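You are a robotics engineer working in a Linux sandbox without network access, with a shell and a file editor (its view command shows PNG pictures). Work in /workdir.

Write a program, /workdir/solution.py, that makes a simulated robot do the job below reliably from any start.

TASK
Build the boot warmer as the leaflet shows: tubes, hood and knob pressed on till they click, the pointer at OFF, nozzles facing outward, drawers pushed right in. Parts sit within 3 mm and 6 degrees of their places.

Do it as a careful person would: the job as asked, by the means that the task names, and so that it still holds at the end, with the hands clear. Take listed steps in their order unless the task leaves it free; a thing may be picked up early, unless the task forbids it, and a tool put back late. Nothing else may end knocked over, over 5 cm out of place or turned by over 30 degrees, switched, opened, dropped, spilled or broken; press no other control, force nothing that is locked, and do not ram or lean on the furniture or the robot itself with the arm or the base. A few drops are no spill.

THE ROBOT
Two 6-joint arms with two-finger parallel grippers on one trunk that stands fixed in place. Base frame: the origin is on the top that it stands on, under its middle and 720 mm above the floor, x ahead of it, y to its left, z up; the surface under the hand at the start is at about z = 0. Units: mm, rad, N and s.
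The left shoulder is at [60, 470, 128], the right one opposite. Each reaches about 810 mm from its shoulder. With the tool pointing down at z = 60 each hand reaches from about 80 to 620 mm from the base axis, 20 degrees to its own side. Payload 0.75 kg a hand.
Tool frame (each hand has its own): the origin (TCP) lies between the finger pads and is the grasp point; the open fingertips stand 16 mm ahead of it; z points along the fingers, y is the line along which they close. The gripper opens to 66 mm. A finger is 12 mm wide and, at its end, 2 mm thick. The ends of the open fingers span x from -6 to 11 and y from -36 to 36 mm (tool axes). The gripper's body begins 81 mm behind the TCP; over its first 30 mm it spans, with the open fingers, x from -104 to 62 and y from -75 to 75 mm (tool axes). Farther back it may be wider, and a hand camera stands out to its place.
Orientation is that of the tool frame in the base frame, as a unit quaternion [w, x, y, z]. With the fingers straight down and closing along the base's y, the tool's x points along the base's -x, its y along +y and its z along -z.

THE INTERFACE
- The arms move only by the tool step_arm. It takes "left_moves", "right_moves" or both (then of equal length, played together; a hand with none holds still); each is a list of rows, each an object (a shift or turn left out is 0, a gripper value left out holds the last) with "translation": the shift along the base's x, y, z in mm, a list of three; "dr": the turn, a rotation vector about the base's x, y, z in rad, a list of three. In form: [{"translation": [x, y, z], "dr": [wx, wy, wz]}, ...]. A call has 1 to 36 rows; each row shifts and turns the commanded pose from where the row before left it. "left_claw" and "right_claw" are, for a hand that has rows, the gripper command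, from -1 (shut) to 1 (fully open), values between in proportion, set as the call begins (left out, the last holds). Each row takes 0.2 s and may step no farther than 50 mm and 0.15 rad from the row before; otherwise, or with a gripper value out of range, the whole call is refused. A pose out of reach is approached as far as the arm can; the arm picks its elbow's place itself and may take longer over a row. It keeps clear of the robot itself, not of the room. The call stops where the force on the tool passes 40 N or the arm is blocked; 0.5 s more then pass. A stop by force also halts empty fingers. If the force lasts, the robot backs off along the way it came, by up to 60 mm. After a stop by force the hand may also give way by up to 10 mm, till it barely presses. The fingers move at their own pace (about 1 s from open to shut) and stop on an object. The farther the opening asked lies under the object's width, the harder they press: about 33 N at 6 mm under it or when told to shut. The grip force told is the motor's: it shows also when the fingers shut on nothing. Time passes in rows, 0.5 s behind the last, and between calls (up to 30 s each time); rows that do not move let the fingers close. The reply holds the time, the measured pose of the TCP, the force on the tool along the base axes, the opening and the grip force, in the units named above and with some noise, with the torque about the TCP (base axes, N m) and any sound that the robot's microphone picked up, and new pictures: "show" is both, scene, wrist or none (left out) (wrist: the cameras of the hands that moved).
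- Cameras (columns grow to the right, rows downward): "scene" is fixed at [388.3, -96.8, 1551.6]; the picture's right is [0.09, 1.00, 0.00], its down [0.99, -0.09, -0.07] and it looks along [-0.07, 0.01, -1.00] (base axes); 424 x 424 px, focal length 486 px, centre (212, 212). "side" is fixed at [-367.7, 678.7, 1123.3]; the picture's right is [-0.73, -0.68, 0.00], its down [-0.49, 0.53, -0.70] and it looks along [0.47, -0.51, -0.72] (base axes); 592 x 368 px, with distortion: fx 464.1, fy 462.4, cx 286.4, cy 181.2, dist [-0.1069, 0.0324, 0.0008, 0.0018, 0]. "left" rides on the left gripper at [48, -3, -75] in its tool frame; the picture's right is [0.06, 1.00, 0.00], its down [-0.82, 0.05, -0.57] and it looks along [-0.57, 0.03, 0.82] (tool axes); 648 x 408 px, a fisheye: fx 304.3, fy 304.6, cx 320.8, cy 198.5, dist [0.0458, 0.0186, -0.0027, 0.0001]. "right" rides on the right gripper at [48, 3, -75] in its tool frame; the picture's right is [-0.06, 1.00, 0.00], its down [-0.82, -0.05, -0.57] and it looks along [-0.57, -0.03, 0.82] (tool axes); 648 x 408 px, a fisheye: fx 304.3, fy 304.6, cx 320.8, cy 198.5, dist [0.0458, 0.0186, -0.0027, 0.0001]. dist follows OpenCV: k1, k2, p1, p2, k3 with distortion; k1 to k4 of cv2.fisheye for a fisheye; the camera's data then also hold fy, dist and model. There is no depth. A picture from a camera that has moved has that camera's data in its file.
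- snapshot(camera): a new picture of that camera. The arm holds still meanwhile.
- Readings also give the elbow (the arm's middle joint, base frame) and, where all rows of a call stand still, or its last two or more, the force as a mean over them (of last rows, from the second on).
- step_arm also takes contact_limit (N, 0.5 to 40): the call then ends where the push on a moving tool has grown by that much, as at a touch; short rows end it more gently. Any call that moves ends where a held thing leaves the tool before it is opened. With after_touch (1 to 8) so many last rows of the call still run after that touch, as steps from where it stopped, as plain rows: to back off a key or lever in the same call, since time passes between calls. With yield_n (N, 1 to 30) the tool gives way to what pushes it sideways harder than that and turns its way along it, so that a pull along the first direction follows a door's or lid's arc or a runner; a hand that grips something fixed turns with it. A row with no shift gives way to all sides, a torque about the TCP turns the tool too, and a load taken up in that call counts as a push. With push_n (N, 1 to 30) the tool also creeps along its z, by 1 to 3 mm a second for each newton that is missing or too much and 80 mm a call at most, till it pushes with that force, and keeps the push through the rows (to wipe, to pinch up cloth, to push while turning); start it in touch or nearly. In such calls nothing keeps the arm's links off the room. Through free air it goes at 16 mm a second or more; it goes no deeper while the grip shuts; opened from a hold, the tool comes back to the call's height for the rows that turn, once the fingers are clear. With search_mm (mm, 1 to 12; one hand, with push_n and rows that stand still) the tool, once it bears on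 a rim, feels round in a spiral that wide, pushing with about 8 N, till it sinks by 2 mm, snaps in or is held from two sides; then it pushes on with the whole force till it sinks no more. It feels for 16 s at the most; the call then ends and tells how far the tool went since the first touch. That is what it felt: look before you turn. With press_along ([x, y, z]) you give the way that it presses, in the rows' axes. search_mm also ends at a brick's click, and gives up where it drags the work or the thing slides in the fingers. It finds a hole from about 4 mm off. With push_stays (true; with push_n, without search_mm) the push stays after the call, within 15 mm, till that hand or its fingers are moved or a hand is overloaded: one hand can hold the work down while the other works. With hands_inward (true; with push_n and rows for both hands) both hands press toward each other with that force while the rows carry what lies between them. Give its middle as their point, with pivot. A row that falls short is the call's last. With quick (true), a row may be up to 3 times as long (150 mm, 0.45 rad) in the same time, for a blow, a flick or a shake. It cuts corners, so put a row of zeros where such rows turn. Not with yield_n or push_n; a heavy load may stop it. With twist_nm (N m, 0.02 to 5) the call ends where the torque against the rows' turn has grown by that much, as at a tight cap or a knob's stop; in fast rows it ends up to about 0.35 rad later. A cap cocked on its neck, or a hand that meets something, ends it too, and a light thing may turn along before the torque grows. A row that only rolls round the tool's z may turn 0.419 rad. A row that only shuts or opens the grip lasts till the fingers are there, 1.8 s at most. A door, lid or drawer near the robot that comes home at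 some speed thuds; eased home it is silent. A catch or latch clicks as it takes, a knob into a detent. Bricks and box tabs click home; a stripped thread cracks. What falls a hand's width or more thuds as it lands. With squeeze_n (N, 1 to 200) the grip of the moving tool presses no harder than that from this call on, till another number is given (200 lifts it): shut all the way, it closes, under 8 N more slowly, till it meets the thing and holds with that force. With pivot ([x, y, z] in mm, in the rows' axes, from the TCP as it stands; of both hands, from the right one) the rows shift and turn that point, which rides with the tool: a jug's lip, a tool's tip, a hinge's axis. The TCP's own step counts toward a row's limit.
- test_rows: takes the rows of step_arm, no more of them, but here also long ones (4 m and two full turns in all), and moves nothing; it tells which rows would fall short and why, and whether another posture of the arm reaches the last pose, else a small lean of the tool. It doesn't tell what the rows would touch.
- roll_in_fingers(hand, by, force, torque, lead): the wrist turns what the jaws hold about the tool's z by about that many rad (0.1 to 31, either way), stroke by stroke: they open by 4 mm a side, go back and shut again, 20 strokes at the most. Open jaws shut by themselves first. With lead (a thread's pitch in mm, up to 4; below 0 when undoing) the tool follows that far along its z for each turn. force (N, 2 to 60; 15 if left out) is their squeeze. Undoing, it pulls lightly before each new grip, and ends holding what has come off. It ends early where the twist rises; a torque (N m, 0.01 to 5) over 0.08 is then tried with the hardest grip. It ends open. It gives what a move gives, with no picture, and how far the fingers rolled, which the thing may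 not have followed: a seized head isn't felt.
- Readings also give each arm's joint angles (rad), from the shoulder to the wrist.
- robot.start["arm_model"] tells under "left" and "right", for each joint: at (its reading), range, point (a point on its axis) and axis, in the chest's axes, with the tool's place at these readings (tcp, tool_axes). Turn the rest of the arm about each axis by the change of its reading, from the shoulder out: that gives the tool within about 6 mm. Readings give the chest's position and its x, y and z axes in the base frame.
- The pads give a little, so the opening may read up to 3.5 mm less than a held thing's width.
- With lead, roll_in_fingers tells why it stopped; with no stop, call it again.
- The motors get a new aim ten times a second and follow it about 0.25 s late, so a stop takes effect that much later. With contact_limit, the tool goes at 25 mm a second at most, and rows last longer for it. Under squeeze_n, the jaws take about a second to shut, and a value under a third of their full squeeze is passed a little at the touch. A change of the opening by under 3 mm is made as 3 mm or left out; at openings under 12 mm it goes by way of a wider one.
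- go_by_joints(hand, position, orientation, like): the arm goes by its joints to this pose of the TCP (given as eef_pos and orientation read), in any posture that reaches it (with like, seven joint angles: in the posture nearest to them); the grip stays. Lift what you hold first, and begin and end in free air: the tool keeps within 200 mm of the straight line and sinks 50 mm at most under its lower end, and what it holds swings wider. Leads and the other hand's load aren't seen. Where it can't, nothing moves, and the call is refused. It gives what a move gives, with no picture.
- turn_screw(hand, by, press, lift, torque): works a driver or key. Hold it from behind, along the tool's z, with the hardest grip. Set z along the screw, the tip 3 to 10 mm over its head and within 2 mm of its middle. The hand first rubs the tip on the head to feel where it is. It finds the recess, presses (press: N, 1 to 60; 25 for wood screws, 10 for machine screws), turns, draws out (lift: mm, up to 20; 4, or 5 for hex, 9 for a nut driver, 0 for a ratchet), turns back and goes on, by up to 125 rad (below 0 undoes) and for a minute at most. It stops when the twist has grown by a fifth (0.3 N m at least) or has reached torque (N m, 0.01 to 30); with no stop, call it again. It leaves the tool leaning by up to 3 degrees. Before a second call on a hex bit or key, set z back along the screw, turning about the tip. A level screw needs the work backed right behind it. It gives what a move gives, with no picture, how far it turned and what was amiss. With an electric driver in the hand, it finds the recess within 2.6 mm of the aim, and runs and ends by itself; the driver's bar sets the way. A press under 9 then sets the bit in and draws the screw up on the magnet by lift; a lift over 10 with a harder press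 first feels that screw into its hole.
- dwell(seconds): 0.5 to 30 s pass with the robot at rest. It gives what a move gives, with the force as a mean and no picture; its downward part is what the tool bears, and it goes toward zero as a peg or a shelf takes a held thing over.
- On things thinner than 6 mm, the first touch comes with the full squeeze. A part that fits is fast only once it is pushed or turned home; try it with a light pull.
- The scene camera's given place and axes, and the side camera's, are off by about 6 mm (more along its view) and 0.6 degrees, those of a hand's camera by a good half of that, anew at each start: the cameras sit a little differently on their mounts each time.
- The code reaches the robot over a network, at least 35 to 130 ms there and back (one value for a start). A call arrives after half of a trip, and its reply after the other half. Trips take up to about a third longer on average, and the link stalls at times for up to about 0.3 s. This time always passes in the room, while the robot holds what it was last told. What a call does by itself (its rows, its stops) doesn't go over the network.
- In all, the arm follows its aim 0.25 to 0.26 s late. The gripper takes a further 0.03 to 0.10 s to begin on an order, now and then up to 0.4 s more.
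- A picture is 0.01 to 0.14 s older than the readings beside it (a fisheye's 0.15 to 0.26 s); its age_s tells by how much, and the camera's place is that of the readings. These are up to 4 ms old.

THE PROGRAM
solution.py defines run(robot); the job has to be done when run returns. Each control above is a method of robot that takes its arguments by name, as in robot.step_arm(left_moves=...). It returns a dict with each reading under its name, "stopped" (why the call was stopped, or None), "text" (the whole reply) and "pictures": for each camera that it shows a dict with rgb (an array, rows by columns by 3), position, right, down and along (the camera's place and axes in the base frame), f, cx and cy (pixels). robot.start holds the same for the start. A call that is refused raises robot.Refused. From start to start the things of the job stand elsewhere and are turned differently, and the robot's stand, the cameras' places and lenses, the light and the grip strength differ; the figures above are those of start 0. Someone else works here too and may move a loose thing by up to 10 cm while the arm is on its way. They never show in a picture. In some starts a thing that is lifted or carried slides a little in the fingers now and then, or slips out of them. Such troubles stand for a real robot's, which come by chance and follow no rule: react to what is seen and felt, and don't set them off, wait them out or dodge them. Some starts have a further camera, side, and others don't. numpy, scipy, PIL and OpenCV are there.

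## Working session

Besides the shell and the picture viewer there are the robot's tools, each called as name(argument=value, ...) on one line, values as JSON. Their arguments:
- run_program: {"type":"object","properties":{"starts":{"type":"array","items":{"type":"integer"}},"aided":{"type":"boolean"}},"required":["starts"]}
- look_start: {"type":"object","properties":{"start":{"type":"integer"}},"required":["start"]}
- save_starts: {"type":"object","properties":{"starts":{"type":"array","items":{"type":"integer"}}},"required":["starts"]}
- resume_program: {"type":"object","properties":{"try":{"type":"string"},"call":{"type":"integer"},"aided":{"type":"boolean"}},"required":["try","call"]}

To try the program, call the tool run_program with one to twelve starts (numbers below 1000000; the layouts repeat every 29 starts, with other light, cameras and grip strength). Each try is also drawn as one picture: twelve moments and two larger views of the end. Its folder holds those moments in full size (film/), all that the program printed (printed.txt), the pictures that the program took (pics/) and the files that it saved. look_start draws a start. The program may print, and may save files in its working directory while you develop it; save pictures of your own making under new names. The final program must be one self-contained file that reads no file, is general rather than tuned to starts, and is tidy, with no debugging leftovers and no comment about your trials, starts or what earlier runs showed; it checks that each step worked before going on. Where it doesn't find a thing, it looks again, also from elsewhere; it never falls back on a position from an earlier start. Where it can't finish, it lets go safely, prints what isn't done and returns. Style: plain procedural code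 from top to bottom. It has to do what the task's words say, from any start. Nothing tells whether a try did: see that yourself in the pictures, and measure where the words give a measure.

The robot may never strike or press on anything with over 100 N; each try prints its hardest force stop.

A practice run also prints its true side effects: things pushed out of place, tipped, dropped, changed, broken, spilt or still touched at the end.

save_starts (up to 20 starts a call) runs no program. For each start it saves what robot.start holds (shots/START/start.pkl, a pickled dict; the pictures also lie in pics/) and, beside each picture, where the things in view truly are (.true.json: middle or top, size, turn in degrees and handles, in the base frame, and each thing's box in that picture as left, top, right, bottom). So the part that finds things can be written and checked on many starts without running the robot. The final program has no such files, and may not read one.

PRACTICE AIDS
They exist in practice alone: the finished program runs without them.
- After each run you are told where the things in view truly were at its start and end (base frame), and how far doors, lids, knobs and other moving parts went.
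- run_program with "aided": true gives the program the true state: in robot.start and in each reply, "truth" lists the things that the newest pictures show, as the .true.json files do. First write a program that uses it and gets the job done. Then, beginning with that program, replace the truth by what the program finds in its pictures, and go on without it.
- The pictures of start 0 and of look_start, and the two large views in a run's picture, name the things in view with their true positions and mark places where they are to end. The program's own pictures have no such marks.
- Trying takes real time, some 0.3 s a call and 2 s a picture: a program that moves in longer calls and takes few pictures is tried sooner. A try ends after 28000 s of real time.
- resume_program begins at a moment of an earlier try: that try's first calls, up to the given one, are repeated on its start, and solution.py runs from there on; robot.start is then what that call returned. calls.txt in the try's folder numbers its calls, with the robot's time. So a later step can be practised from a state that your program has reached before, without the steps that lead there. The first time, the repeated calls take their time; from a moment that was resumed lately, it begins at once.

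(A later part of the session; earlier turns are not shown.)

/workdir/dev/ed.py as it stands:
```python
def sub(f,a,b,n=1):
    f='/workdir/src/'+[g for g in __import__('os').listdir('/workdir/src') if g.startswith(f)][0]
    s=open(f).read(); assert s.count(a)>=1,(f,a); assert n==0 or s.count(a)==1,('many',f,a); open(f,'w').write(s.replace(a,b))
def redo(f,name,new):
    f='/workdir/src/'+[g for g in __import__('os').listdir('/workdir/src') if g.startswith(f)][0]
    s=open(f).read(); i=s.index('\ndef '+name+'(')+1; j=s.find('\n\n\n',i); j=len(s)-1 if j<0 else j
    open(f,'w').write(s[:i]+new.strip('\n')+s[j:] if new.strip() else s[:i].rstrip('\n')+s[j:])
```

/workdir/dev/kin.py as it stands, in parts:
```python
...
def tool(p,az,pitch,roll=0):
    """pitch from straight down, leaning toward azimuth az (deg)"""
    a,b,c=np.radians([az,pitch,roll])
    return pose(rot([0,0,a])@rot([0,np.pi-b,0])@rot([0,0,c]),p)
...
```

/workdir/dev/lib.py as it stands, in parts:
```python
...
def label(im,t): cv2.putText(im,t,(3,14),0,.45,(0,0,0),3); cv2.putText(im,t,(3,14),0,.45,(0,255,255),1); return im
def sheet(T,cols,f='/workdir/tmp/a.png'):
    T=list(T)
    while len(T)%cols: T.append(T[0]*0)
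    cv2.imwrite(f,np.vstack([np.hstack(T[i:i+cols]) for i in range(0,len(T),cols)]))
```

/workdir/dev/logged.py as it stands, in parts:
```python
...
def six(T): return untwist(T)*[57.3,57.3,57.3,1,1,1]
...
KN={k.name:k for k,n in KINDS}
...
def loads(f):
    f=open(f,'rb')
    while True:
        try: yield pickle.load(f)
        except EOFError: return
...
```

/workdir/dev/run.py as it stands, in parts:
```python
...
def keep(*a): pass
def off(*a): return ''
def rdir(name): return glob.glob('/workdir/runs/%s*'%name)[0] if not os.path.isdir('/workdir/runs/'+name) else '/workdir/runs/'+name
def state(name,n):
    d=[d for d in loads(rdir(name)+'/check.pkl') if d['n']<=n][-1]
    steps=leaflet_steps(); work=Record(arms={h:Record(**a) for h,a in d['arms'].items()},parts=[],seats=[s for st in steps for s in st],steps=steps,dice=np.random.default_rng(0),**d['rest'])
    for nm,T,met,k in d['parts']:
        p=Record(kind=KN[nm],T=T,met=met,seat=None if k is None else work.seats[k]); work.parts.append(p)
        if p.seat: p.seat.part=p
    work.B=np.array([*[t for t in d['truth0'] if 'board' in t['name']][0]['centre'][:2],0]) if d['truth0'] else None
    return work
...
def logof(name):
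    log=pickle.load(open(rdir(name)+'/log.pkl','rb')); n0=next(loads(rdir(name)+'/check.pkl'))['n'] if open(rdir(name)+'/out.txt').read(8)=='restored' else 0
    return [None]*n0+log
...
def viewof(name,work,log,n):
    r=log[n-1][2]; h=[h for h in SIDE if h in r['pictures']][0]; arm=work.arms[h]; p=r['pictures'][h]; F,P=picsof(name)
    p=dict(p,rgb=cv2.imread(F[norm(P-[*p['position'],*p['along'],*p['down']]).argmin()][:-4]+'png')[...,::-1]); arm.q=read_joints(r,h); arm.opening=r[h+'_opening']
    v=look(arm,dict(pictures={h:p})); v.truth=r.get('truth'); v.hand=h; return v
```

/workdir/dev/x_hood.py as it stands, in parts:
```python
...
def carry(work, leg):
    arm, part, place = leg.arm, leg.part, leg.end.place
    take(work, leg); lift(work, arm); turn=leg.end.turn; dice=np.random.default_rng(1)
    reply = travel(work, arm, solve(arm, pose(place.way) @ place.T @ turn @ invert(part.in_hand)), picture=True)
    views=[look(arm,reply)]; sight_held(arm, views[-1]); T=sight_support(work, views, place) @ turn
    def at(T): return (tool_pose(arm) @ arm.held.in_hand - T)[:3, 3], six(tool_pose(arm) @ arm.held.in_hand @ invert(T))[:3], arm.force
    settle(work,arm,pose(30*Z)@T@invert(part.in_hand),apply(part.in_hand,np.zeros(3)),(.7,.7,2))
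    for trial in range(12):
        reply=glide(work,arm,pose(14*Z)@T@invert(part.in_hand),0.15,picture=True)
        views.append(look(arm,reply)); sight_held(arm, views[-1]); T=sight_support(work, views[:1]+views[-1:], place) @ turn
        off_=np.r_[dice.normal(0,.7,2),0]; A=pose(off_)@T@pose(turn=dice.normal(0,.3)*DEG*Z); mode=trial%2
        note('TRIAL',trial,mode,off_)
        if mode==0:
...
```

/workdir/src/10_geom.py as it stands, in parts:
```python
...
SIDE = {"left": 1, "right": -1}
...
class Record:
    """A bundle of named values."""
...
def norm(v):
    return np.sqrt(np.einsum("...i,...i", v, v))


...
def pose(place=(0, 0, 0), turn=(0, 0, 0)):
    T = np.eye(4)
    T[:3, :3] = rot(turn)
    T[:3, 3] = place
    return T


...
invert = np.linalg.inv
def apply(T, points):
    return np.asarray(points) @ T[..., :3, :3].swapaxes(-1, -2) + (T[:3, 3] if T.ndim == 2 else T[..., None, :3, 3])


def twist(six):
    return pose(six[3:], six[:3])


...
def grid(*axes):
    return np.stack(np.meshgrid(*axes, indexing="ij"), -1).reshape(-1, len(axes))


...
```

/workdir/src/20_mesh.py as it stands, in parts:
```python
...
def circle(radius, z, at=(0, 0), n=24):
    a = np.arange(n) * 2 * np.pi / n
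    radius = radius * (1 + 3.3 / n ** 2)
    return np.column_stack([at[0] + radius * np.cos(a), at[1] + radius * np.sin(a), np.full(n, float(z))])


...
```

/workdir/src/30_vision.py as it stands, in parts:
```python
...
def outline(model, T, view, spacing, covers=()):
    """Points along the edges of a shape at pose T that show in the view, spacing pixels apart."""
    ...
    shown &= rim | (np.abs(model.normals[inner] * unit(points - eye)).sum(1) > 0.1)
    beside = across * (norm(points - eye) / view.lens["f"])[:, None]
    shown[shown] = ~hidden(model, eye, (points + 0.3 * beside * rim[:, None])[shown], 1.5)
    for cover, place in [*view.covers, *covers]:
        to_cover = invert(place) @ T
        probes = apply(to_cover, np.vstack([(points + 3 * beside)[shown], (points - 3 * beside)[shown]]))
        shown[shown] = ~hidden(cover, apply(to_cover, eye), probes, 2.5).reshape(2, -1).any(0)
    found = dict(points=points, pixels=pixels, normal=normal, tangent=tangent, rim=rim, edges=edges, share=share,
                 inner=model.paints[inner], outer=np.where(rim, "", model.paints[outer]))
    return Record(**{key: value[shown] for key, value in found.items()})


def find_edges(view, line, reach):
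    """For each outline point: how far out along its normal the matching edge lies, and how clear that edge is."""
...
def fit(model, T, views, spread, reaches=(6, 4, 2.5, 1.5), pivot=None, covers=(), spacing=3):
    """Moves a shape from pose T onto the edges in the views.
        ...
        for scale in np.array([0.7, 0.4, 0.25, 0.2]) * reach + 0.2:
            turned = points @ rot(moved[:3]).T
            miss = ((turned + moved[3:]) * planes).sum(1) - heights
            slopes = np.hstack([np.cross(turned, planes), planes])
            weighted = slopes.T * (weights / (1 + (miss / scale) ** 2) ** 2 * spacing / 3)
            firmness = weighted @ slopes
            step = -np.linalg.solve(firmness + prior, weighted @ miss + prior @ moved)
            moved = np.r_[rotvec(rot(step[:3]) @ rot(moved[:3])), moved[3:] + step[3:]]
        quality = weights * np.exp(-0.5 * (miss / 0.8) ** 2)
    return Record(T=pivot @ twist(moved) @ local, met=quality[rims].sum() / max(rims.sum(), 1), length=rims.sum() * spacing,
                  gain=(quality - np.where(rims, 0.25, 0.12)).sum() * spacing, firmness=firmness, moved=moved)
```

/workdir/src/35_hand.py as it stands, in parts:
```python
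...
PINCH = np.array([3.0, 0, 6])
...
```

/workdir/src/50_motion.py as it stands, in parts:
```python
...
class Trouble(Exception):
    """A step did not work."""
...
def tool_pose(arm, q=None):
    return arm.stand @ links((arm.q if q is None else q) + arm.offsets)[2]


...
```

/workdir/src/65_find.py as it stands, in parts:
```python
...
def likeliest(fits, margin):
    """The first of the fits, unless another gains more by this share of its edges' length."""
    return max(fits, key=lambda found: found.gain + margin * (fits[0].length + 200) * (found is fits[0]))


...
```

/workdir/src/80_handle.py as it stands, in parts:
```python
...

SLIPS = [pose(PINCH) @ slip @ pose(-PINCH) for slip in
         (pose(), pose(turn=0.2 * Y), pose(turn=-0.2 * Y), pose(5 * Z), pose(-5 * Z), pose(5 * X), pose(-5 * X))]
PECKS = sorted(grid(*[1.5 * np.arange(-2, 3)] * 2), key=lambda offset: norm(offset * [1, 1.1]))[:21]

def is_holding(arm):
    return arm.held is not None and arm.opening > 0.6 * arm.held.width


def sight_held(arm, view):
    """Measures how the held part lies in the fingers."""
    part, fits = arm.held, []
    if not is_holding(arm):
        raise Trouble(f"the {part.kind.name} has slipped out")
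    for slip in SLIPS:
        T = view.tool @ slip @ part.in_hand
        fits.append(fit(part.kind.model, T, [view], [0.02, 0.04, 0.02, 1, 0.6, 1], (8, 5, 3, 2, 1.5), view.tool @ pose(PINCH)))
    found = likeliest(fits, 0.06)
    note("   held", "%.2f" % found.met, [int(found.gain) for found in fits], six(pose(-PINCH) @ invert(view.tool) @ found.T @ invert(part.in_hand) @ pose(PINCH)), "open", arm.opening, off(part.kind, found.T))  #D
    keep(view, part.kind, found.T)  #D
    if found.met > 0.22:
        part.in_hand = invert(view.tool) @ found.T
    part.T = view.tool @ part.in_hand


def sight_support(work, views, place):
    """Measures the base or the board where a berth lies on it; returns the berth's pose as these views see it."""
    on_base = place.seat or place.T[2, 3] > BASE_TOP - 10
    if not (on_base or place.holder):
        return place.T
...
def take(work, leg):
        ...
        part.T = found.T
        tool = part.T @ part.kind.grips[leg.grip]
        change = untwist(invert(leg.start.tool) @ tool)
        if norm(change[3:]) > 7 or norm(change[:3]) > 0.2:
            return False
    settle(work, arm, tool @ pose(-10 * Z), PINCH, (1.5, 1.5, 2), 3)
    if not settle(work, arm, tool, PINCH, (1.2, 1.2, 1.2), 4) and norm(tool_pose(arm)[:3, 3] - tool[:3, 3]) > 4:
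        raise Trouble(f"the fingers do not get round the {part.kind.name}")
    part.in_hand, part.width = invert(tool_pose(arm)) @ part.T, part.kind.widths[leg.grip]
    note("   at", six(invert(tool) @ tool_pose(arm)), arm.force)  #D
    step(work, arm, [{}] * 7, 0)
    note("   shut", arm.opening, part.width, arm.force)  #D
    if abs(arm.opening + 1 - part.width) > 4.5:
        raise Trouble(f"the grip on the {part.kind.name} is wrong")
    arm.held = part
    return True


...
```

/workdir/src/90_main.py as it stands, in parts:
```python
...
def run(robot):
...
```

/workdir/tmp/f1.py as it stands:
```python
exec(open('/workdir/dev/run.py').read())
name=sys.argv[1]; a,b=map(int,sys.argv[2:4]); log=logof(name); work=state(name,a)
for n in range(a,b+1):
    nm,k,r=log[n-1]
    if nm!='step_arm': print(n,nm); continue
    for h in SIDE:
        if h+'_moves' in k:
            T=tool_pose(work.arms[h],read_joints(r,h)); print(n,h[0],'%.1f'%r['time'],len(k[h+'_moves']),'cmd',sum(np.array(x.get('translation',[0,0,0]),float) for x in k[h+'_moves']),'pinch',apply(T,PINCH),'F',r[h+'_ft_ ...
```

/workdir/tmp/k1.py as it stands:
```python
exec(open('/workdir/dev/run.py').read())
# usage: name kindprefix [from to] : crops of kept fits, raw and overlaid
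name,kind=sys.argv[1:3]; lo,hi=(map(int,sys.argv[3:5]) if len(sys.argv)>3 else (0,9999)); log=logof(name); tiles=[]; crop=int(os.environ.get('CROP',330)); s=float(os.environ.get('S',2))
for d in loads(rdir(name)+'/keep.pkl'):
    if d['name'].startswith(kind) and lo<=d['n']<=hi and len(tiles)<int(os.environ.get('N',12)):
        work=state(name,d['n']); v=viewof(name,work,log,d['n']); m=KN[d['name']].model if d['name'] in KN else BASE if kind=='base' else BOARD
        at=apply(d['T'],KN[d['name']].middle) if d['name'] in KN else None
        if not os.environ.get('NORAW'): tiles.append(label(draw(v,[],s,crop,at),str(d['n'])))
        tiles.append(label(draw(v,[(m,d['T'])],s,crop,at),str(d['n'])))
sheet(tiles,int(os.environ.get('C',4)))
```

```bash
cd /workdir; awk '/^== /{p=($4=="knob"||$5=="tube")} p' runs/015_start11/out.txt | grep -v "feed" | cut -c1-150 | sed 's/\[[-0-9, ]*\] \[/[/' | head -120
```

```text
== #323 t=608 knob right cost 0.4 grip 290 from [-218.  -258.5    9.7] to seat [-47.4  -2.2  79.5]
   seen 0.77 [ 0.6  0.2 -1.  -0.1  0.5 -2.2] err[-0.1 -0.  -1.5] yaw 139/-41 tilt 3/0
   seen 0.74 [-0.  -0.  -0.2  0.1  0.  -0.4] err[ 0.   0.  -1.9] yaw 139/-41 tilt 3/0
   at [ 0.1 -0.1  0.1 -0.2  0.8 -0.3] [ 1.3 -0.7  2. ]
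   shut 29.0 29.5 [1.8 1.6 9.2]
   held 0.57 [-0.   1.3 -0.5 -0.7  0.4 -1.2] open 29.0 err[ 1.2 -0.1 -1.7] yaw 139/-41 tilt 3/1
   held 0.65 [ 0.2  0.4 -0.2  0.3  0.3 -0.5] open 29.0 err[-0.  -0.4 -2.2] yaw 90/-90 tilt 1/4
   support 0.90 1206 [ 0.   0.1  0.  -0.3  0.5  0.1]
   held 0.65 [ 0.2 -0.1 -0.   0.1  0.  -0.3] open 29.0 err[-0.1 -0.4 -1. ] yaw 90/-90 tilt 1/3
   support 0.86 2364 [ 0.   0.   0.   0.2 -0.   0.3]
   mouth [0. 0.] [-0.  -0.2 15.7] [3.1 5.1 0. ]
      press 12 [ 0.4  0.3 -1.5] [ 2.9  3.6 12.9] [ 1.  -0.3  0.1]
   #344 None ['heard: snap']
      press 19 [ 0.2 -0.1 -2.3] [ 1.8  3.3 16.3] [ 1.  -0.4  0.1]
      eased [ 0.3 -0.2 -2.1] [ 1.8  2.6 -7.5]
   support 0.91 2745 [ 0.   0.1 -0.   0.2  0.   0.3]
   placed 0.64 [-0.  -0.  -0.4] turn 2.3 err[0.5 0.3 0.4] yaw 91/-90 tilt 2/0
== #350 t=646 long tube right cost 0.4 grip 64 from [ 105.1 -385.5   89.1] to seat [ 41.6 -96.4  79. ]
   seen 0.32 [-0.5  0.7 -0.2 -0.1 -0.7 -5.6] err[ 1.   0.8 -5.4] yaw 3/-90 tilt 1/0
   seen 0.50 [ 0.4 -0.8 -3.4 -1.3 -0.3  5.7] err[-0.3  0.6  0.3] yaw -1/-90 tilt 0/0
   at [-0.1  0.4  0.2  0.1 -0.1  0.3] [ 2.8  0.1 -0.9]
   shut 30.4 31 [ 3.6 -0.1 -0.2]
   held 0.25 [ 0.1 -0.1  0.1 -0.1  0.3 -0.3] open 30.4 err[-0.5  0.3  0.3] yaw -1/-90 tilt 1/0
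   held 0.25 [-0.2  0.1  0.1 -0.2  0.1  0.4] open 30.4 err[-0.4  0.1  0.3] yaw 0/-84 tilt 1/1
   support 0.91 765 [ 0.1  0.1  0.   0.  -0.1 -0.4]
   held 0.25 [ 0.1  0.   0.1  0.  -0.1 -0. ] open 30.4 err[0.  0.7 0.4] yaw -0/-84 tilt 0/0
   support 0.90 1425 [ 0.1  0.2 -0.   0.1 -0.2 -0.2]
   mouth [0. 0.] [ 0.3 -0.2 20.6] [ 0.5  0.  -3. ]
      press 12 [-0.   0.6  1.3] [ 2.5  3.3 13.1] [ 0.7 -0.3 -0.4]
      press 19 [0.3 0.3 1.3] [ 3.1  3.5 16.9] [ 0.8 -0.4 -0.5]
   #377 None ['heard: snap']
      press 26 [-0.1  0.5  0.4] [ 5.6  6.  21.9] [ 1.  -0.6 -0.6]
      eased [-0.   0.5  0.7] [4.8 5.5 0.5]
   support 0.64 3150 [-0.1  0.1 -0.1 -0.2 -0.3  0.3]
   placed 0.18 [-0.3 -0.9  0.9] turn 1.4 err[-1.  -0.6  1.3] yaw 1/-85 tilt 1/0
== #383 t=692 long tube left cost 0.4 grip 91 from [105.1 385.   88.6] to seat [40.8 93.2 79. ]
   seen 0.75 [-1.1 -0.1  0.  -1.   0.1  0.1] err[ 0.1  2.  -0.4] yaw 100/-90 tilt 1/0
   seen 0.74 [-0.1 -0.1  0.3 -0.   0.1  0. ] err[ 0.1  2.1 -0.4] yaw 100/-90 tilt 1/0
   at [ 0.2  0.1 -0.2  0.5 -0.5  1.6] [ 0.5 -1.1 -2.4]
   shut 30.1 31 [ 1.6 -0.5  0.1]
   held 0.63 [ 0.5  0.2 -0.5  0.4 -0.3  0. ] open 30.1 err[0.3 2.  0.5] yaw 101/-90 tilt 1/0
   held 0.45 [-0.  -0.1  0.1 -0.1 -0.   0.9] open 30.1 err[ 0.1  1.  -0.2] yaw 75/-116 tilt 0/2
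   support 0.93 681 [ 0.1  0.  -0.1  0.6  0.3 -0.3]
   held 0.46 [-0.  -0.3 -0.   0.2  0.   0.9] open 30.1 err[ 0.4  1.3 -1.2] yaw 75/-116 tilt 0/2
   support 0.91 1359 [ 0.1  0.   0.  -0.1 -0.1 -0.5]
   mouth [0. 0.] [ 0.2 -0.  20.3] [-0.9  0.1 -1.4]
      press 12 [ 0.1 -0.9 -0. ] [-1.6  1.3 10. ] [-0.4  0.3  0.4]
   #410 None ['heard: snap']
      press 19 [ 0.1 -0.6 -0.6] [ 1.1 -1.6 16.4] [-0.3  0.2  0.2]
      eased [ 0.1  0.2 -0.8] [-1.1  4.  -2.6]
   support 0.71 3729 [-0.1 -0.   0.1  0.4 -0.1  0.2]
   placed 0.60 [0.1 0.4 0. ] turn 1.2 err[0.7 1.  0.2] yaw 76/-116 tilt 1/0
== #416 t=740 short tube left cost 0.2 grip 50 from [ 29.9 385.   58.6] to seat [-44.3  93.3  79. ]
   seen 0.92 [ 0.8 -1.5  0.1  0.2 -0.3  2.8] err[1.2 0.7 2.3] yaw -17/-90 tilt 2/0
   seen 0.70 [ 0.2  0.1 -0.2 -0.2  0.2 -1.1] err[0.9 0.9 1.2] yaw -17/-90 tilt 2/0
   at [-0.1  0.   0.1  0.6  0.2 -1. ] [ 0.8 -0.3  2.1]
   shut 29.7 31 [ 2.1 -2.3  4.4]
   held 0.22 [ 0.6  1.1  0.1  1.1  0.3 -0.5] open 29.7 err[-0.3 -0.1  1.1] yaw -16/-91 tilt 1/1
   held 0.20 [ 0.   0.4  0.2  1.5 -0.2 -1.3] open 29.7 err[0.9 0.7 2.1] yaw 150/77 tilt 3/3
   support 0.87 681 [-0.2 -0.1 -0.1 -0.1 -0.2 -0.5]
   held 0.17 [ 0.   0.6  0.   1.5 -0.1 -1.3] open 29.7 err[0.5 0.8 1.4] yaw 150/76 tilt 1/2
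   support 0.87 1302 [-0.2 -0.1  0.  -0.2  0.3 -0.7]
   mouth [0. 0.] [ 0.2  0.2 22.2] [ 0.1 -0.8 -2.6]
      press 12 [ 0.3  0.4 16.1] [ 2.9 -5.5 10.6] [-0.3 -0.2  0. ]
      eased [ 0.2  0.4 16.1] [-0.6 -1.1 -1.3]
   held 0.19 [ 0.3  0.5  0.1  1.3  0.1 -1.1] open 29.7 err[0.8 0.2 1.7] yaw 150/76 tilt 1/2
   support 0.84 1317 [-0.2 -0.   0.  -0.2  0.1 -0.6]
   mouth [-1.5  0. ] [-1.8  2.  20.9] [-2.4  4.6 -1.4]
      press 12 [ 0.7 -0.3 16.2] [ 1.5 -2.5 11.7] [ 0.1 -0.5 -0.5]
      eased [-0.2  0.8 16.2] [0.5 0.  0. ]
   held 0.20 [ 0.1  0.8  0.4  1.5  0.1 -1.1] open 29.7 err[0.1 0.5 1.5] yaw 150/76 tilt 0/2
   support 0.83 1371 [-0.2 -0.2  0.  -0.2  0.3 -0.7]
   mouth [1.5 0. ] [ 0.5  0.4 21.6] [ 2.3 -4.8 -0.2]
      press 12 [-0.2  0.7 16.1] [ 1.3 -3.5 12.9] [-0.9 -0.1 -0.3]
      eased [-0.7  1.  16. ] [ 2.6 -4.4  1.3]
   held 0.22 [ 0.1  1.1  0.1  1.7  0.2 -1.7] open 29.7 err[ 0.5 -0.5  1.8] yaw 150/76 tilt 1/3
   support 0.82 1395 [-0.2 -0.1 -0.  -0.1  0.4 -0.5]
   mouth [ 0.  -1.5] [ 0.5 -0.5 19.9] [ 2.1 -4.  -0.8]
      press 12 [ 0.8 -0.7 15.6] [ 1.1 -4.5 12.9] [-0.6 -0.5 -0.3]
      eased [ 0.9 -0.8 15.7] [ 1.  -0.3 -0.4]
   held 0.23 [-0.3  1.4  0.1  1.9  0.5 -1.6] open 29.7 err[ 0.9 -0.8  1.8] yaw 150/76 tilt 2/3
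   support 0.85 1308 [-0.2 -0.1 -0.  -0.2  0.2 -0.6]
   mouth [0.  1.5] [-0.3  0.  19.2] [ 2.7 -3.  -1.1]
      press 12 [-0.5 -1.2  3.7] [ 3.2 -2.  11.2] [-0.9 -0.4 -0.2]
      press 19 [-1.  -0.6  3.6] [ 3.9 -7.  14.7] [-1.  -0.4 -0.2]
      press 26 [-0.9 -0.5  3.5] [  5.9 -10.4  18.2] [-1.3 -0.3 -0.1]
   #490 None ['heard: snap']
      press 32 [-0.6 -0.7  2.7] [  6.2 -11.2  23.7] [-1.6 -0.1 -0.2]
      eased [-0.9 -0.9  2.7] [ 4.3 -9.2 -7.2]
   support 0.71 2379 [-0.3 -0.4  0.1  0.4  0.   1.9]
   placed 0.45 [ 1.9 -0.5  1.5] turn 2.1 err[ 2.6 -0.6  3.3] yaw 150/75 tilt 3/0
== #496 t=833 short tube right cost 0.9 grip 54 from [  28.6 -495.5   18.7] to seat [-43.  -97.8  79. ]
   seen 0.60 [ 0.3  0.2 -0.2 -1.1 -0.2 -0.6] err[-0.4 -0.6  0.1] yaw -99/83 tilt 92/92
   seen 0.54 [ 0.5 -0.   0.   0.2 -0.   0.1] err[-0.2 -0.7  0.2] yaw -99/83 tilt 92/92
   at [ 0.1 -0.  -0.3 -0.3 -0.6  0.6] [ 2.7 -1.4 -2.5]
   shut 30.4 31 [ 0.6 -1.9 -0.9]
   held 0.49 [-0.   0.6 -0.   0.4 -0.   0. ] open 30.4 err[-0.5 -0.2  0.7] yaw -96/83 tilt 91/92
   held 0.37 [ 0.2 -0.7  0.  -0.7 -0.2  2.8] open 29.7 err[-0.3 -0.3  0.5] yaw 135/-60 tilt 2/2
   support 0.87 489 [-0.  -0.1  0.1 -2.1  0.9 -0.5]
   held 0.40 [ 0.1  0.   0.1  0.  -0.2  0.1] open 29.7 err[-0.7  0.4  0.7] yaw 135/-60 tilt 1/1
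   support 0.55 1215 [ 0.2  0.2  0.   0.1  0.3 -0.1]
   mouth [0. 0.] [-0.3  0.3 21.7] [-0.1  2.  -2.3]
      press 12 [0.2 0.4 1.3] [ 0.4  2.7 15.3] [ 0.4 -0.5  0.4]
   #521 None ['heard: snap']
      press 19 [-0.4  0.2  0.4] [ 3.2  2.9 18.2] [ 0.3 -0.1  0.5]
      eased [-0.3  0.1  0.5] [0.3 4.  0.6]
   support 0.47 3120 [-0.1 -0.4 -0.   0.4 -0.2 -0.3]
   placed 0.48 [ 0.  -0.1  0.7] turn 0.4 err[0.  0.2 0.4] yaw 135/-60 tilt 0/0
```

```bash
cd /workdir; export OMP_NUM_THREADS=1; S=1.5 CROP=330 N=16 C=4 python3 tmp/k1.py 015_start11 short 416 432
```

```text
(no output)
```

View /workdir/tmp/a.png

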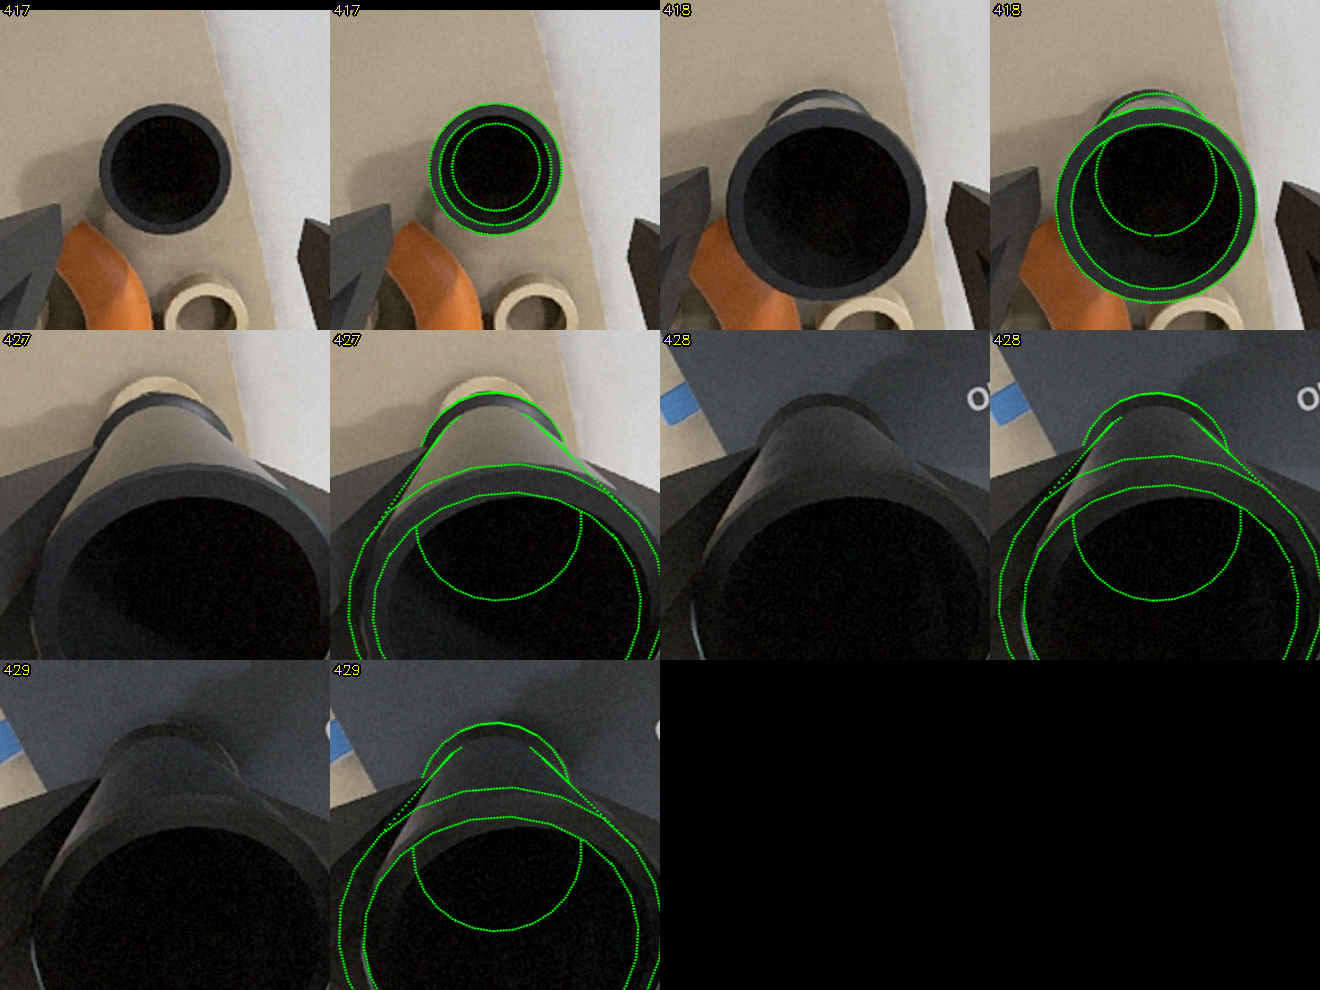

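```bash
cd /workdir; export OMP_NUM_THREADS=1; cat > tmp/k2.py <<'E'
exec(open('/workdir/dev/run.py').read())
name=sys.argv[1]; log=logof(name); tiles=[]
K={}
for d in loads(rdir(name)+'/keep.pkl'):
    if d['name'] in KN: K[d['n']]=d
for n in map(int,sys.argv[2:]):
    d=K[n]; work=state(name,n); v=viewof(name,work,log,n); kind=KN[d['name']]
    f=fit(kind.model,d['T'],[v],[0.02,0.04,0.02,1,0.6,1],(12,8,5,3,2,1.5),v.tool@pose(PINCH)); print(n,f.met,f.gain,f.moved)
    l=outline(kind.model,f.T,v,3); o,c=find_edges(v,l,4)
    im=np.clip(v.colour[...,::-1]**.55*235,0,255).astype(np.uint8); s=2; im=cv2.resize(im,None,fx=s,fy=s,interpolation=cv2.INTER_CUBIC)
    for u,nn,oo,cc,a,b in zip(l.pixels,l.normal,o,c,l.inner,l.outer):
        cv2.circle(im,tuple(np.round(((u+.5)*s-.5)*16).astype(int)),9,(255,255,0) if a==b else (0,255,0),-1,cv2.LINE_AA,4)
        if cc>.3: cv2.circle(im,tuple(np.round(((u+nn*oo+.5)*s-.5)*16).astype(int)),14,(0,0,255),-1,cv2.LINE_AA,4)
    tiles.append(label(im[0:660,320:980].copy(),str(n)))
sheet(tiles,2)
E
python3 tmp/k2.py 015_start11 427 429 361 351 2>&1 | tail -5; python3 - <<'E'
import pickle
exec(open('/workdir/dev/run.py').read())
print([(d['n'],d['name'][:5]) for d in loads(rdir('015_start11')+'/keep.pkl') if 'tube' in d['name']])
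E
```

```text
Traceback (most recent call last):
  File "/workdir/tmp/k2.py", line 7, in <module>
    d=K[n]; work=state(name,n); v=viewof(name,work,log,n); kind=KN[d['name']]
      ~^^^
KeyError: 361
[(351, 'long '), (352, 'long '), (364, 'long '), (365, 'long '), (366, 'long '), (383, 'long '), (385, 'long '), (386, 'long '), (398, 'long '), (399, 'long '), (400, 'long '), (416, 'long '), (417, 'short'), (418, 'short'), (427, 'short'), (428, 'short'), (429, 'short'), (439, 'short'), (450, 'short'), (463, 'short'), (475, 'short'), (496, 'short'), (498, 'short'), (499, 'short'), (510, 'short'), (512, 'short'), (513, 'short'), (527, 'short')]
```

```bash
cd /workdir; export OMP_NUM_THREADS=1; python3 tmp/k2.py 015_start11 427 429 365 513 2>&1 | tail -5
```

```text
427 0.4847918914727022 380.6739432706885 [ 0.   0.   0.  -0.3  0.4  0.4]
429 0.19890968424271144 -9.303674750217239 [ 0.  -0.   0.   0.5 -0.1 -1.3]
365 0.2481327962350199 162.07980741720638 [-0.  0.  0. -0.  0.  0.]
513 0.3985661602139544 348.4344857284778 [ 0. -0.  0. -0. -0. -0.]
```

View /workdir/tmp/a.png

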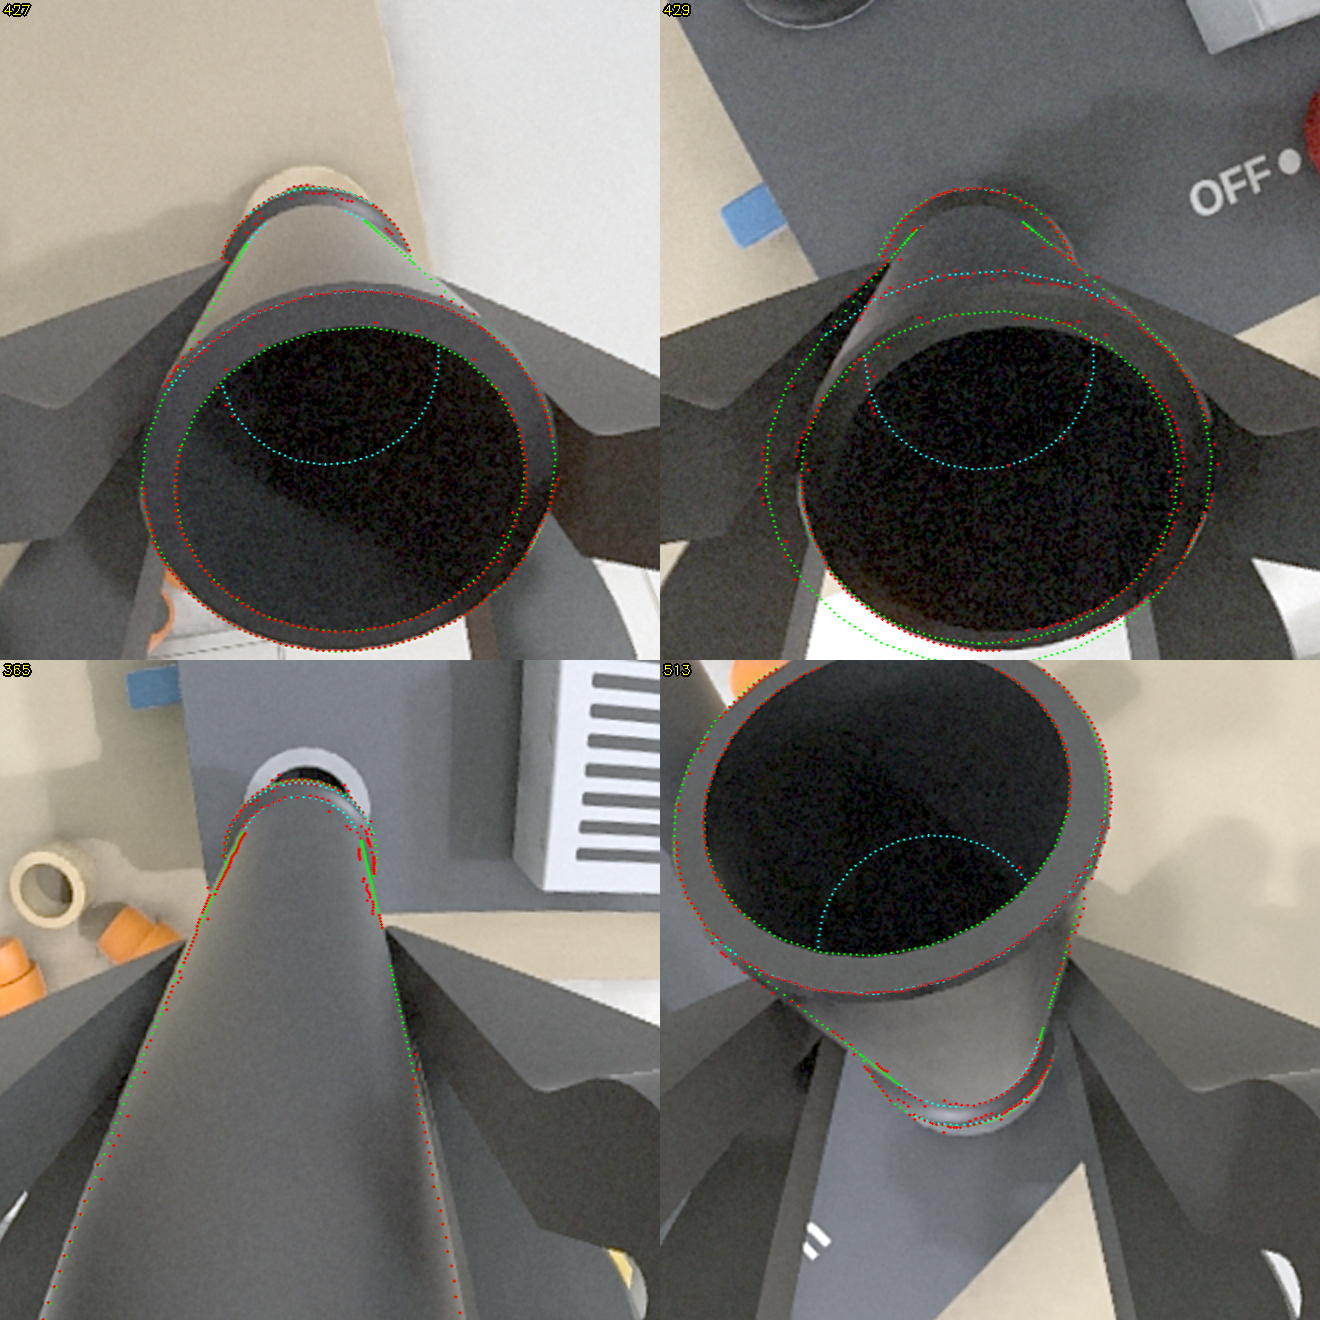

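```bash
cd /workdir; export OMP_NUM_THREADS=1 OPENBLAS_NUM_THREADS=1; cat > tmp/e.py <<'E'
exec(open('/workdir/dev/ed.py').read())
sub('30','''outer=np.where(rim, "", model.paints[outer]))''','''outer=np.where(rim & (model.paints[outer] != "black"), "", model.paints[outer]))''')
sub('30','quality = weights * np.exp(-0.5 * (miss / 0.8) ** 2)','quality = weights * np.exp(-1.75 * (miss / reach) ** 2)')
sub('80','''SLIPS = [pose(PINCH) @ slip @ pose(-PINCH) for slip in
         (pose(), pose(turn=0.2 * Y), pose(turn=-0.2 * Y), pose(5 * Z), pose(-5 * Z), pose(5 * X), pose(-5 * X))]
''','''SLIPS = [pose([x, 0, z], turn * Y) for x, z, turn in grid(np.arange(-8, 9, 4), np.arange(-15, 11, 5), np.arange(-2, 3) * 0.22)]
''')
redo('80','sight_held','''
def sight_held(arm, view):
    """Measures how the held part lies in the fingers; if it fits worse than before, tries the ways it may have slipped."""
    def from_pose(start, reaches=(14, 9, 6, 4, 2.5, 2), spacing=3):
        return fit(part.kind.model, start, [view], [0.02, 0.04, 0.02, 1, 0.6, 1], reaches, pinch, spacing=spacing)

    if not is_holding(arm):
        raise Trouble(f"the {arm.held.kind.name} has slipped out")
    part, pinch = arm.held, view.tool @ pose(PINCH)
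    T = view.tool @ part.in_hand
    found = likeliest([from_pose(T, (4, 2.5, 2)), from_pose(T)], 0.02)
    if found.met < 0.85 * part.met_in_hand:
        rough = sorted((from_pose(pinch @ slip @ invert(pinch) @ T, (16, 10, 5), 9) for slip in SLIPS), key=lambda tried: -tried.gain)
        found = likeliest([found, *[from_pose(tried.T, (6, 4, 2.5, 2)) for tried in rough[:5]]], 0.06)
    note("   held", "%.2f" % found.met, int(found.gain), six(pose(-PINCH) @ invert(view.tool) @ found.T @ invert(part.in_hand) @ pose(PINCH)), "open", arm.opening, off(part.kind, found.T))  #D
    keep(view, part.kind, found.T)  #D
    if found.met > 0.25:
        part.in_hand, part.met_in_hand = invert(view.tool) @ found.T, found.met
    part.T = view.tool @ part.in_hand
''')
sub('80','''    part.in_hand, part.width = invert(tool_pose(arm)) @ part.T, part.kind.widths[leg.grip]
''','''    part.in_hand, part.met_in_hand, part.width = invert(tool_pose(arm)) @ part.T, 0.65, part.kind.widths[leg.grip]
''')
E
python3 tmp/e.py; cat > tmp/h1.py <<'E'
exec(open('/workdir/dev/run.py').read())
def note(*a): pass
dice=np.random.default_rng(0); pre=sys.argv[1]
for name in sys.argv[2:]:
  log=logof(name); last=-9
  for d in loads(rdir(name)+'/keep.pkl'):
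    n=d['n']; r=log[n-1][2]
    if d['name'] not in KN or not any(p in d['name'] for p in pre.split(',')): continue
    h=[h for h in SIDE if h in r['pictures']][0]
    if r[h+'_grasp_force']<15: continue
    work=state(name,n); v=viewof(name,work,log,n); kind=KN[d['name']]; arm=work.arms[h]; out=[]; t0=time.process_time()
    for k in range(4):
        slip=pose(PINCH)@twist(dice.normal(size=6)*[.01,.03 if k<2 else .15,.01,1 if k<2 else 3,.4,1 if k<2 else 5])@pose(-PINCH) if k else np.eye(4)
        p=Record(kind=kind,in_hand=slip@(ref if k else invert(v.tool)@d['T']),met_in_hand=.65 if k==0 else m0,width=20); arm.held=p; arm.opening=30
        sight_held(arm,v)
        if k==0: ref=p.in_hand; m0=p.met_in_hand; first=p.T
        else: out.append('%.1f'%norm(apply(p.in_hand,np.zeros(3))-apply(ref,np.zeros(3))))
    c=apply(first,kind.middle)+work.B; ts=[t for t in d['truth'] if kind.name.split()[-1] in t['name']]
    e=min((c-t['centre'] for t in ts),key=norm) if ts else None
    print(name[4:],n,d['name'][:6],'met %.2f'%m0,'moved %.1f'%norm(first[:3,3]-d['T'][:3,3]),'err',np.round(e,1) if ts else '',out,'%.1fs'%(time.process_time()-t0),flush=True)
E
python3 tmp/h1.py tube,knob,nozzle 015_start11 > tmp/o1.txt & python3 tmp/h1.py cartridge,drawer,hood 015_start8 > tmp/o2.txt; wait; cat tmp/o1.txt tmp/o2.txt
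```

```text
start11 333 knob met 0.66 moved 0.1 err [ 1.2 -0.1 -1.6] ['0.2', '0.7', '0.3'] 0.2s
start11 334 knob met 0.74 moved 0.2 err [-0.1 -0.4 -2.1] ['0.3', '0.7', '0.4'] 0.1s
start11 335 knob met 0.71 moved 0.0 err [-0.1 -0.5 -1. ] ['0.1', '3.5', '1.7'] 0.1s
start11 364 long t met 0.47 moved 0.1 err [-0.5  0.3  0.2] ['0.0', '0.0', '0.0'] 8.1s
start11 365 long t met 0.46 moved 0.0 err [-0.4  0.1  0.2] ['0.1', '0.1', '0.2'] 6.5s
start11 366 long t met 0.46 moved 0.0 err [0.  0.7 0.4] ['0.0', '2.2', '0.0'] 9.2s
start11 398 long t met 0.69 moved 0.1 err [0.3 2.  0.4] ['0.1', '4.5', '3.0'] 0.2s
start11 399 long t met 0.51 moved 1.0 err [ 0.1  0.8 -1.1] ['0.4', '0.2', '0.3'] 5.4s
start11 400 long t met 0.50 moved 0.5 err [ 0.3  1.2 -1.7] ['0.5', '0.1', '5.2'] 3.5s
start11 427 short  met 0.66 moved 0.4 err [-0.   0.3  0.7] ['0.0', '0.0', '0.0'] 4.2s
start11 428 short  met 0.64 moved 1.3 err [0.1 0.2 0.8] ['0.0', '0.0', '0.0'] 6.7s
start11 429 short  met 0.36 moved 4.7 err [ 1.2 -1.   5.8] ['6.0', '5.9', '5.9'] 10.1s
start11 439 short  met 0.61 moved 1.1 err [ 0.1 -0.2  0.6] ['0.0', '0.9', '0.0'] 9.6s
start11 450 short  met 0.63 moved 1.1 err [-0.7  0.2  0.4] ['0.0', '0.0', '0.0'] 9.3s
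start11 463 short  met 0.60 moved 1.7 err [-0.4 -0.5  0.1] ['0.0', '4.8', '3.0'] 9.7s
start11 475 short  met 0.60 moved 1.7 err [ 0.1 -0.6  0.1] ['0.1', '4.1', '0.0'] 8.8s
start11 510 short  met 0.63 moved 0.3 err [-0.2 -0.1  0.5] ['0.0', '0.1', '3.1'] 2.3s
start11 512 short  met 0.58 moved 0.2 err [-0.4 -0.2  0.6] ['0.0', '0.0', '0.3'] 4.3s
start11 513 short  met 0.61 moved 0.1 err [-0.7  0.4  0.7] ['0.1', '0.0', '0.0'] 4.1s
start11 542 nozzle met 0.72 moved 0.1 err [0.1 1.1 0. ] ['0.2', '0.2', '0.2'] 0.2s
start11 543 nozzle met 0.60 moved 0.1 err [-0.3 -0.7  0.5] ['0.4', '0.3', '0.4'] 0.2s
start11 544 nozzle met 0.59 moved 0.1 err [-0.7 -0.3  0.1] ['0.1', '0.3', '0.2'] 0.2s
start11 576 nozzle met 0.74 moved 0.4 err [-0.4  0.3  0. ] ['0.8', '0.8', '1.3'] 3.4s
start11 577 nozzle met 0.76 moved 0.0 err [-0.6  1.   0.5] ['0.0', '0.1', '0.1'] 0.2s
start11 578 nozzle met 0.76 moved 0.1 err [-1.1  0.3  0.5] ['0.0', '0.1', '0.0'] 2.0s
start11 601 nozzle met 0.70 moved 0.0 err [0.4 0.1 0.7] ['0.0', '0.0', '0.1'] 1.9s
start11 603 nozzle met 0.74 moved 0.0 err [-1.1 -0.3  0.8] ['0.1', '0.1', '0.1'] 1.8s
start11 604 nozzle met 0.76 moved 0.0 err [-1.3  0.2  0.5] ['0.0', '0.2', '0.1'] 0.2s
start11 632 nozzle met 0.70 moved 4.0 err [-0.2  0.9 -0.3] ['0.5', '0.5', '0.6'] 1.9s
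start8 57 drawer met 0.67 moved 0.2 err [-2.   0.   1.9] ['0.9', '2.0', '1.1'] 1.9s
start8 58 drawer met 0.74 moved 0.5 err [ 0.4 -1.7  0.1] ['0.3', '0.7', '0.1'] 0.1s
start8 60 drawer met 0.70 moved 0.4 err [-0.4 -1.9  0.8] ['0.3', '0.3', '1.1'] 3.2s
start8 107 drawer met 0.65 moved 0.2 err [-2.5 -0.2  0.7] ['0.2', '2.0', '0.2'] 3.0s
start8 109 drawer met 0.75 moved 0.4 err [ 0.3  0.9 -0.5] ['0.4', '0.1', '0.2'] 2.9s
start8 111 drawer met 0.68 moved 0.2 err [1.  1.5 0.5] ['0.4', '1.7', '0.1'] 1.5s
start8 152 cartri met 0.83 moved 0.1 err [-0.4  0.4  0.4] ['0.2', '0.2', '0.0'] 1.4s
start8 153 cartri met 0.92 moved 0.0 err [-0.  -0.2 -0.1] ['0.1', '0.2', '10.7'] 0.1s
start8 154 cartri met 0.91 moved 0.0 err [ 0.   0.5 -0.3] ['0.1', '0.0', '0.0'] 3.2s
start8 183 cartri met 0.62 moved 0.1 err [ 0.6 -0.6  2.9] ['0.3', '1.3', '2.4'] 1.9s
start8 185 cartri met 0.65 moved 0.0 err [ 2.5 -3.2 -0.3] ['0.1', '0.1', '3.3'] 1.8s
start8 186 cartri met 0.63 moved 0.1 err [ 1.9 -2.7 -0.1] ['0.1', '0.5', '0.1'] 1.8s
start8 217 cartri met 0.84 moved 0.0 err [-0.1 -0.5 -0.4] ['0.2', '0.0', '0.5'] 1.7s
start8 218 cartri met 0.92 moved 0.0 err [-0.2  0.   0.2] ['0.1', '0.1', '0.0'] 1.7s
start8 219 cartri met 0.81 moved 0.0 err [-0.3  0.2 -0.5] ['0.1', '12.5', '0.1'] 0.1s
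start8 248 hood met 0.52 moved 0.7 err [-7.8 -4.9  1.4] ['8.5', '8.5', '5.0'] 8.3s
start8 249 hood met 0.53 moved 0.0 err [-5.8 -2.3  1.5] ['6.0', '6.0', '6.0'] 12.0s
start8 250 hood met 0.48 moved 0.1 err [-8.1 -2.5  2.1] ['0.0', '8.2', '0.1'] 5.8s
```

```bash
cd /workdir; export OMP_NUM_THREADS=1; awk '/^== /{p=($4=="hood")} p' runs/015_start8/out.txt | grep -v feed | cut -c1-170 | head -9; S=1.0 CROP=440 N=6 NORAW=1 C=3 python3 tmp/k1.py 015_start8 hood; python3 tmp/f1.py 015_start8 237 249 hood
```

```text
== #236 t=509 hood left cost 0.6 grip 29 from [-134.   342.5   24.9] to seat [21.8 -0.2 79. ]
   seen 0.89 [-0.2  1.   0.1 -0.8 -0.4 -0.4] err[-0.7  0.1 -0.5] yaw -66/114 tilt 0/0
   seen 0.66 [-0.3  0.9 -0.5 -4.3 -0.8  1.9] err[-8.1 -0.7  1.4] yaw -67/113 tilt 1/0
   at [-0.2  0.2 -0.1  0.2  0.   0.3] [-0.1 -0.2  1.1]
   shut 56.9 57.2 [-1.5  0.5  5.8]
   held 0.49 [750, 108, -111, 294, 304, 226, 396] [ 0.4  0.2  0.2  0.3 -0.8 -0.9] open 56.9 err[-7.8 -4.2  1.4] yaw -67/113 tilt 2/0
   held 0.52 [764, 157, -26, 218, 302, 173, 289] [-0.8 -0.3 -0.5 -1.3 -1.1  2. ] open 56.9 err[-5.8 -2.3  1.5] yaw -89/90 tilt 1/1
   support 0.85 981 [-0.   0.2  0.1  0.2  0.4  0.3]
   held 0.46 [632, 155, -165, 292, 311, 5, 265] [-0.2  0.8 -0.2  1.1 -0.9 -1.6] open 56.9 err[-8.  -2.4  2.1] yaw -89/90 tilt 1/0
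237 r 512.5 14 cmd [  65.5 -350.2  241.2] pinch [  57.3 -344.2  383.7] F [0.4, 1.0, -2.0] open 65.8 0.0 []
238 l 516.3 16 cmd [-214.9  -54.9 -294.4] pinch [-174.4  329.8   73.9] F [0.1, -0.7, 1.8] open 65.8 0.0 [(' hood', [211.0, 317.0, 25.0], 114.0, 0)]
239 l 518.0 5 cmd [ 21.8   8.3 -26.5] pinch [-153.8  336.8   46. ] F [-0.3, 0.8, 1.8] open 65.8 0.0 [(' hood', [214.0, 317.0, 25.0], 113.0, 0)]
240 l 519.1 1 cmd [  8.8   5.1 -10.3] pinch [-145.7  341.4   36.3] F [-0.8, -0.6, 1.4] open 65.8 0.1 []
241 l 519.9 1 cmd [ 0.3 -4.6  4.4] pinch [-144.6  341.6   36.3] F [0.0, -1.2, -1.3] open 65.8 0.1 []
242 l 520.7 1 cmd [-0.7 -2.8  1.6] pinch [-144.7  338.7   37.8] F [0.5, -0.1, -1.5] open 65.8 0.1 []
243 l 521.4 1 cmd [  6.3   7.8 -11.6] pinch [-139.   341.4   30.4] F [-0.1, -0.2, 1.1] open 65.8 0.0 []
244 l 523.6 7 cmd [0. 0. 0.] pinch [-138.3  342.2   30. ] F [-1.5, 0.5, 5.8] open 56.9 29.9 []
245 l 524.4 1 cmd [-0.1 -4.5 10.7] pinch [-139.2  342.    37. ] F [0.4, -0.1, -2.2] open 56.9 30.0 []
246 l 525.4 1 cmd [ 0.2 -0.1  6.1] pinch [-138.   340.4   44.5] F [0.6, -1.1, -2.0] open 56.9 30.2 []
247 l 526.2 1 cmd [-0.3  0.1  7.7] pinch [-138.   340.7   50.7] F [0.0, -0.3, -3.9] open 56.9 29.5 []
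248 l 527.5 4 cmd [-1.2  1.7 24.7] pinch [-139.2  341.9   75. ] F [0.3, -0.7, -2.1] open 56.9 29.7 [(' hood', [213.0, 320.0, 70.0], 113.0, 0)]
249 l 533.9 27 cmd [ 160.  -338.5   51.7] pinch [ 23.8   0.6 128.7] F [-1.8, 3.8, 0.5] open 56.9 30.2 [(' hood', [376.0, -24.0, 123.0], 90.0, 1)]
```

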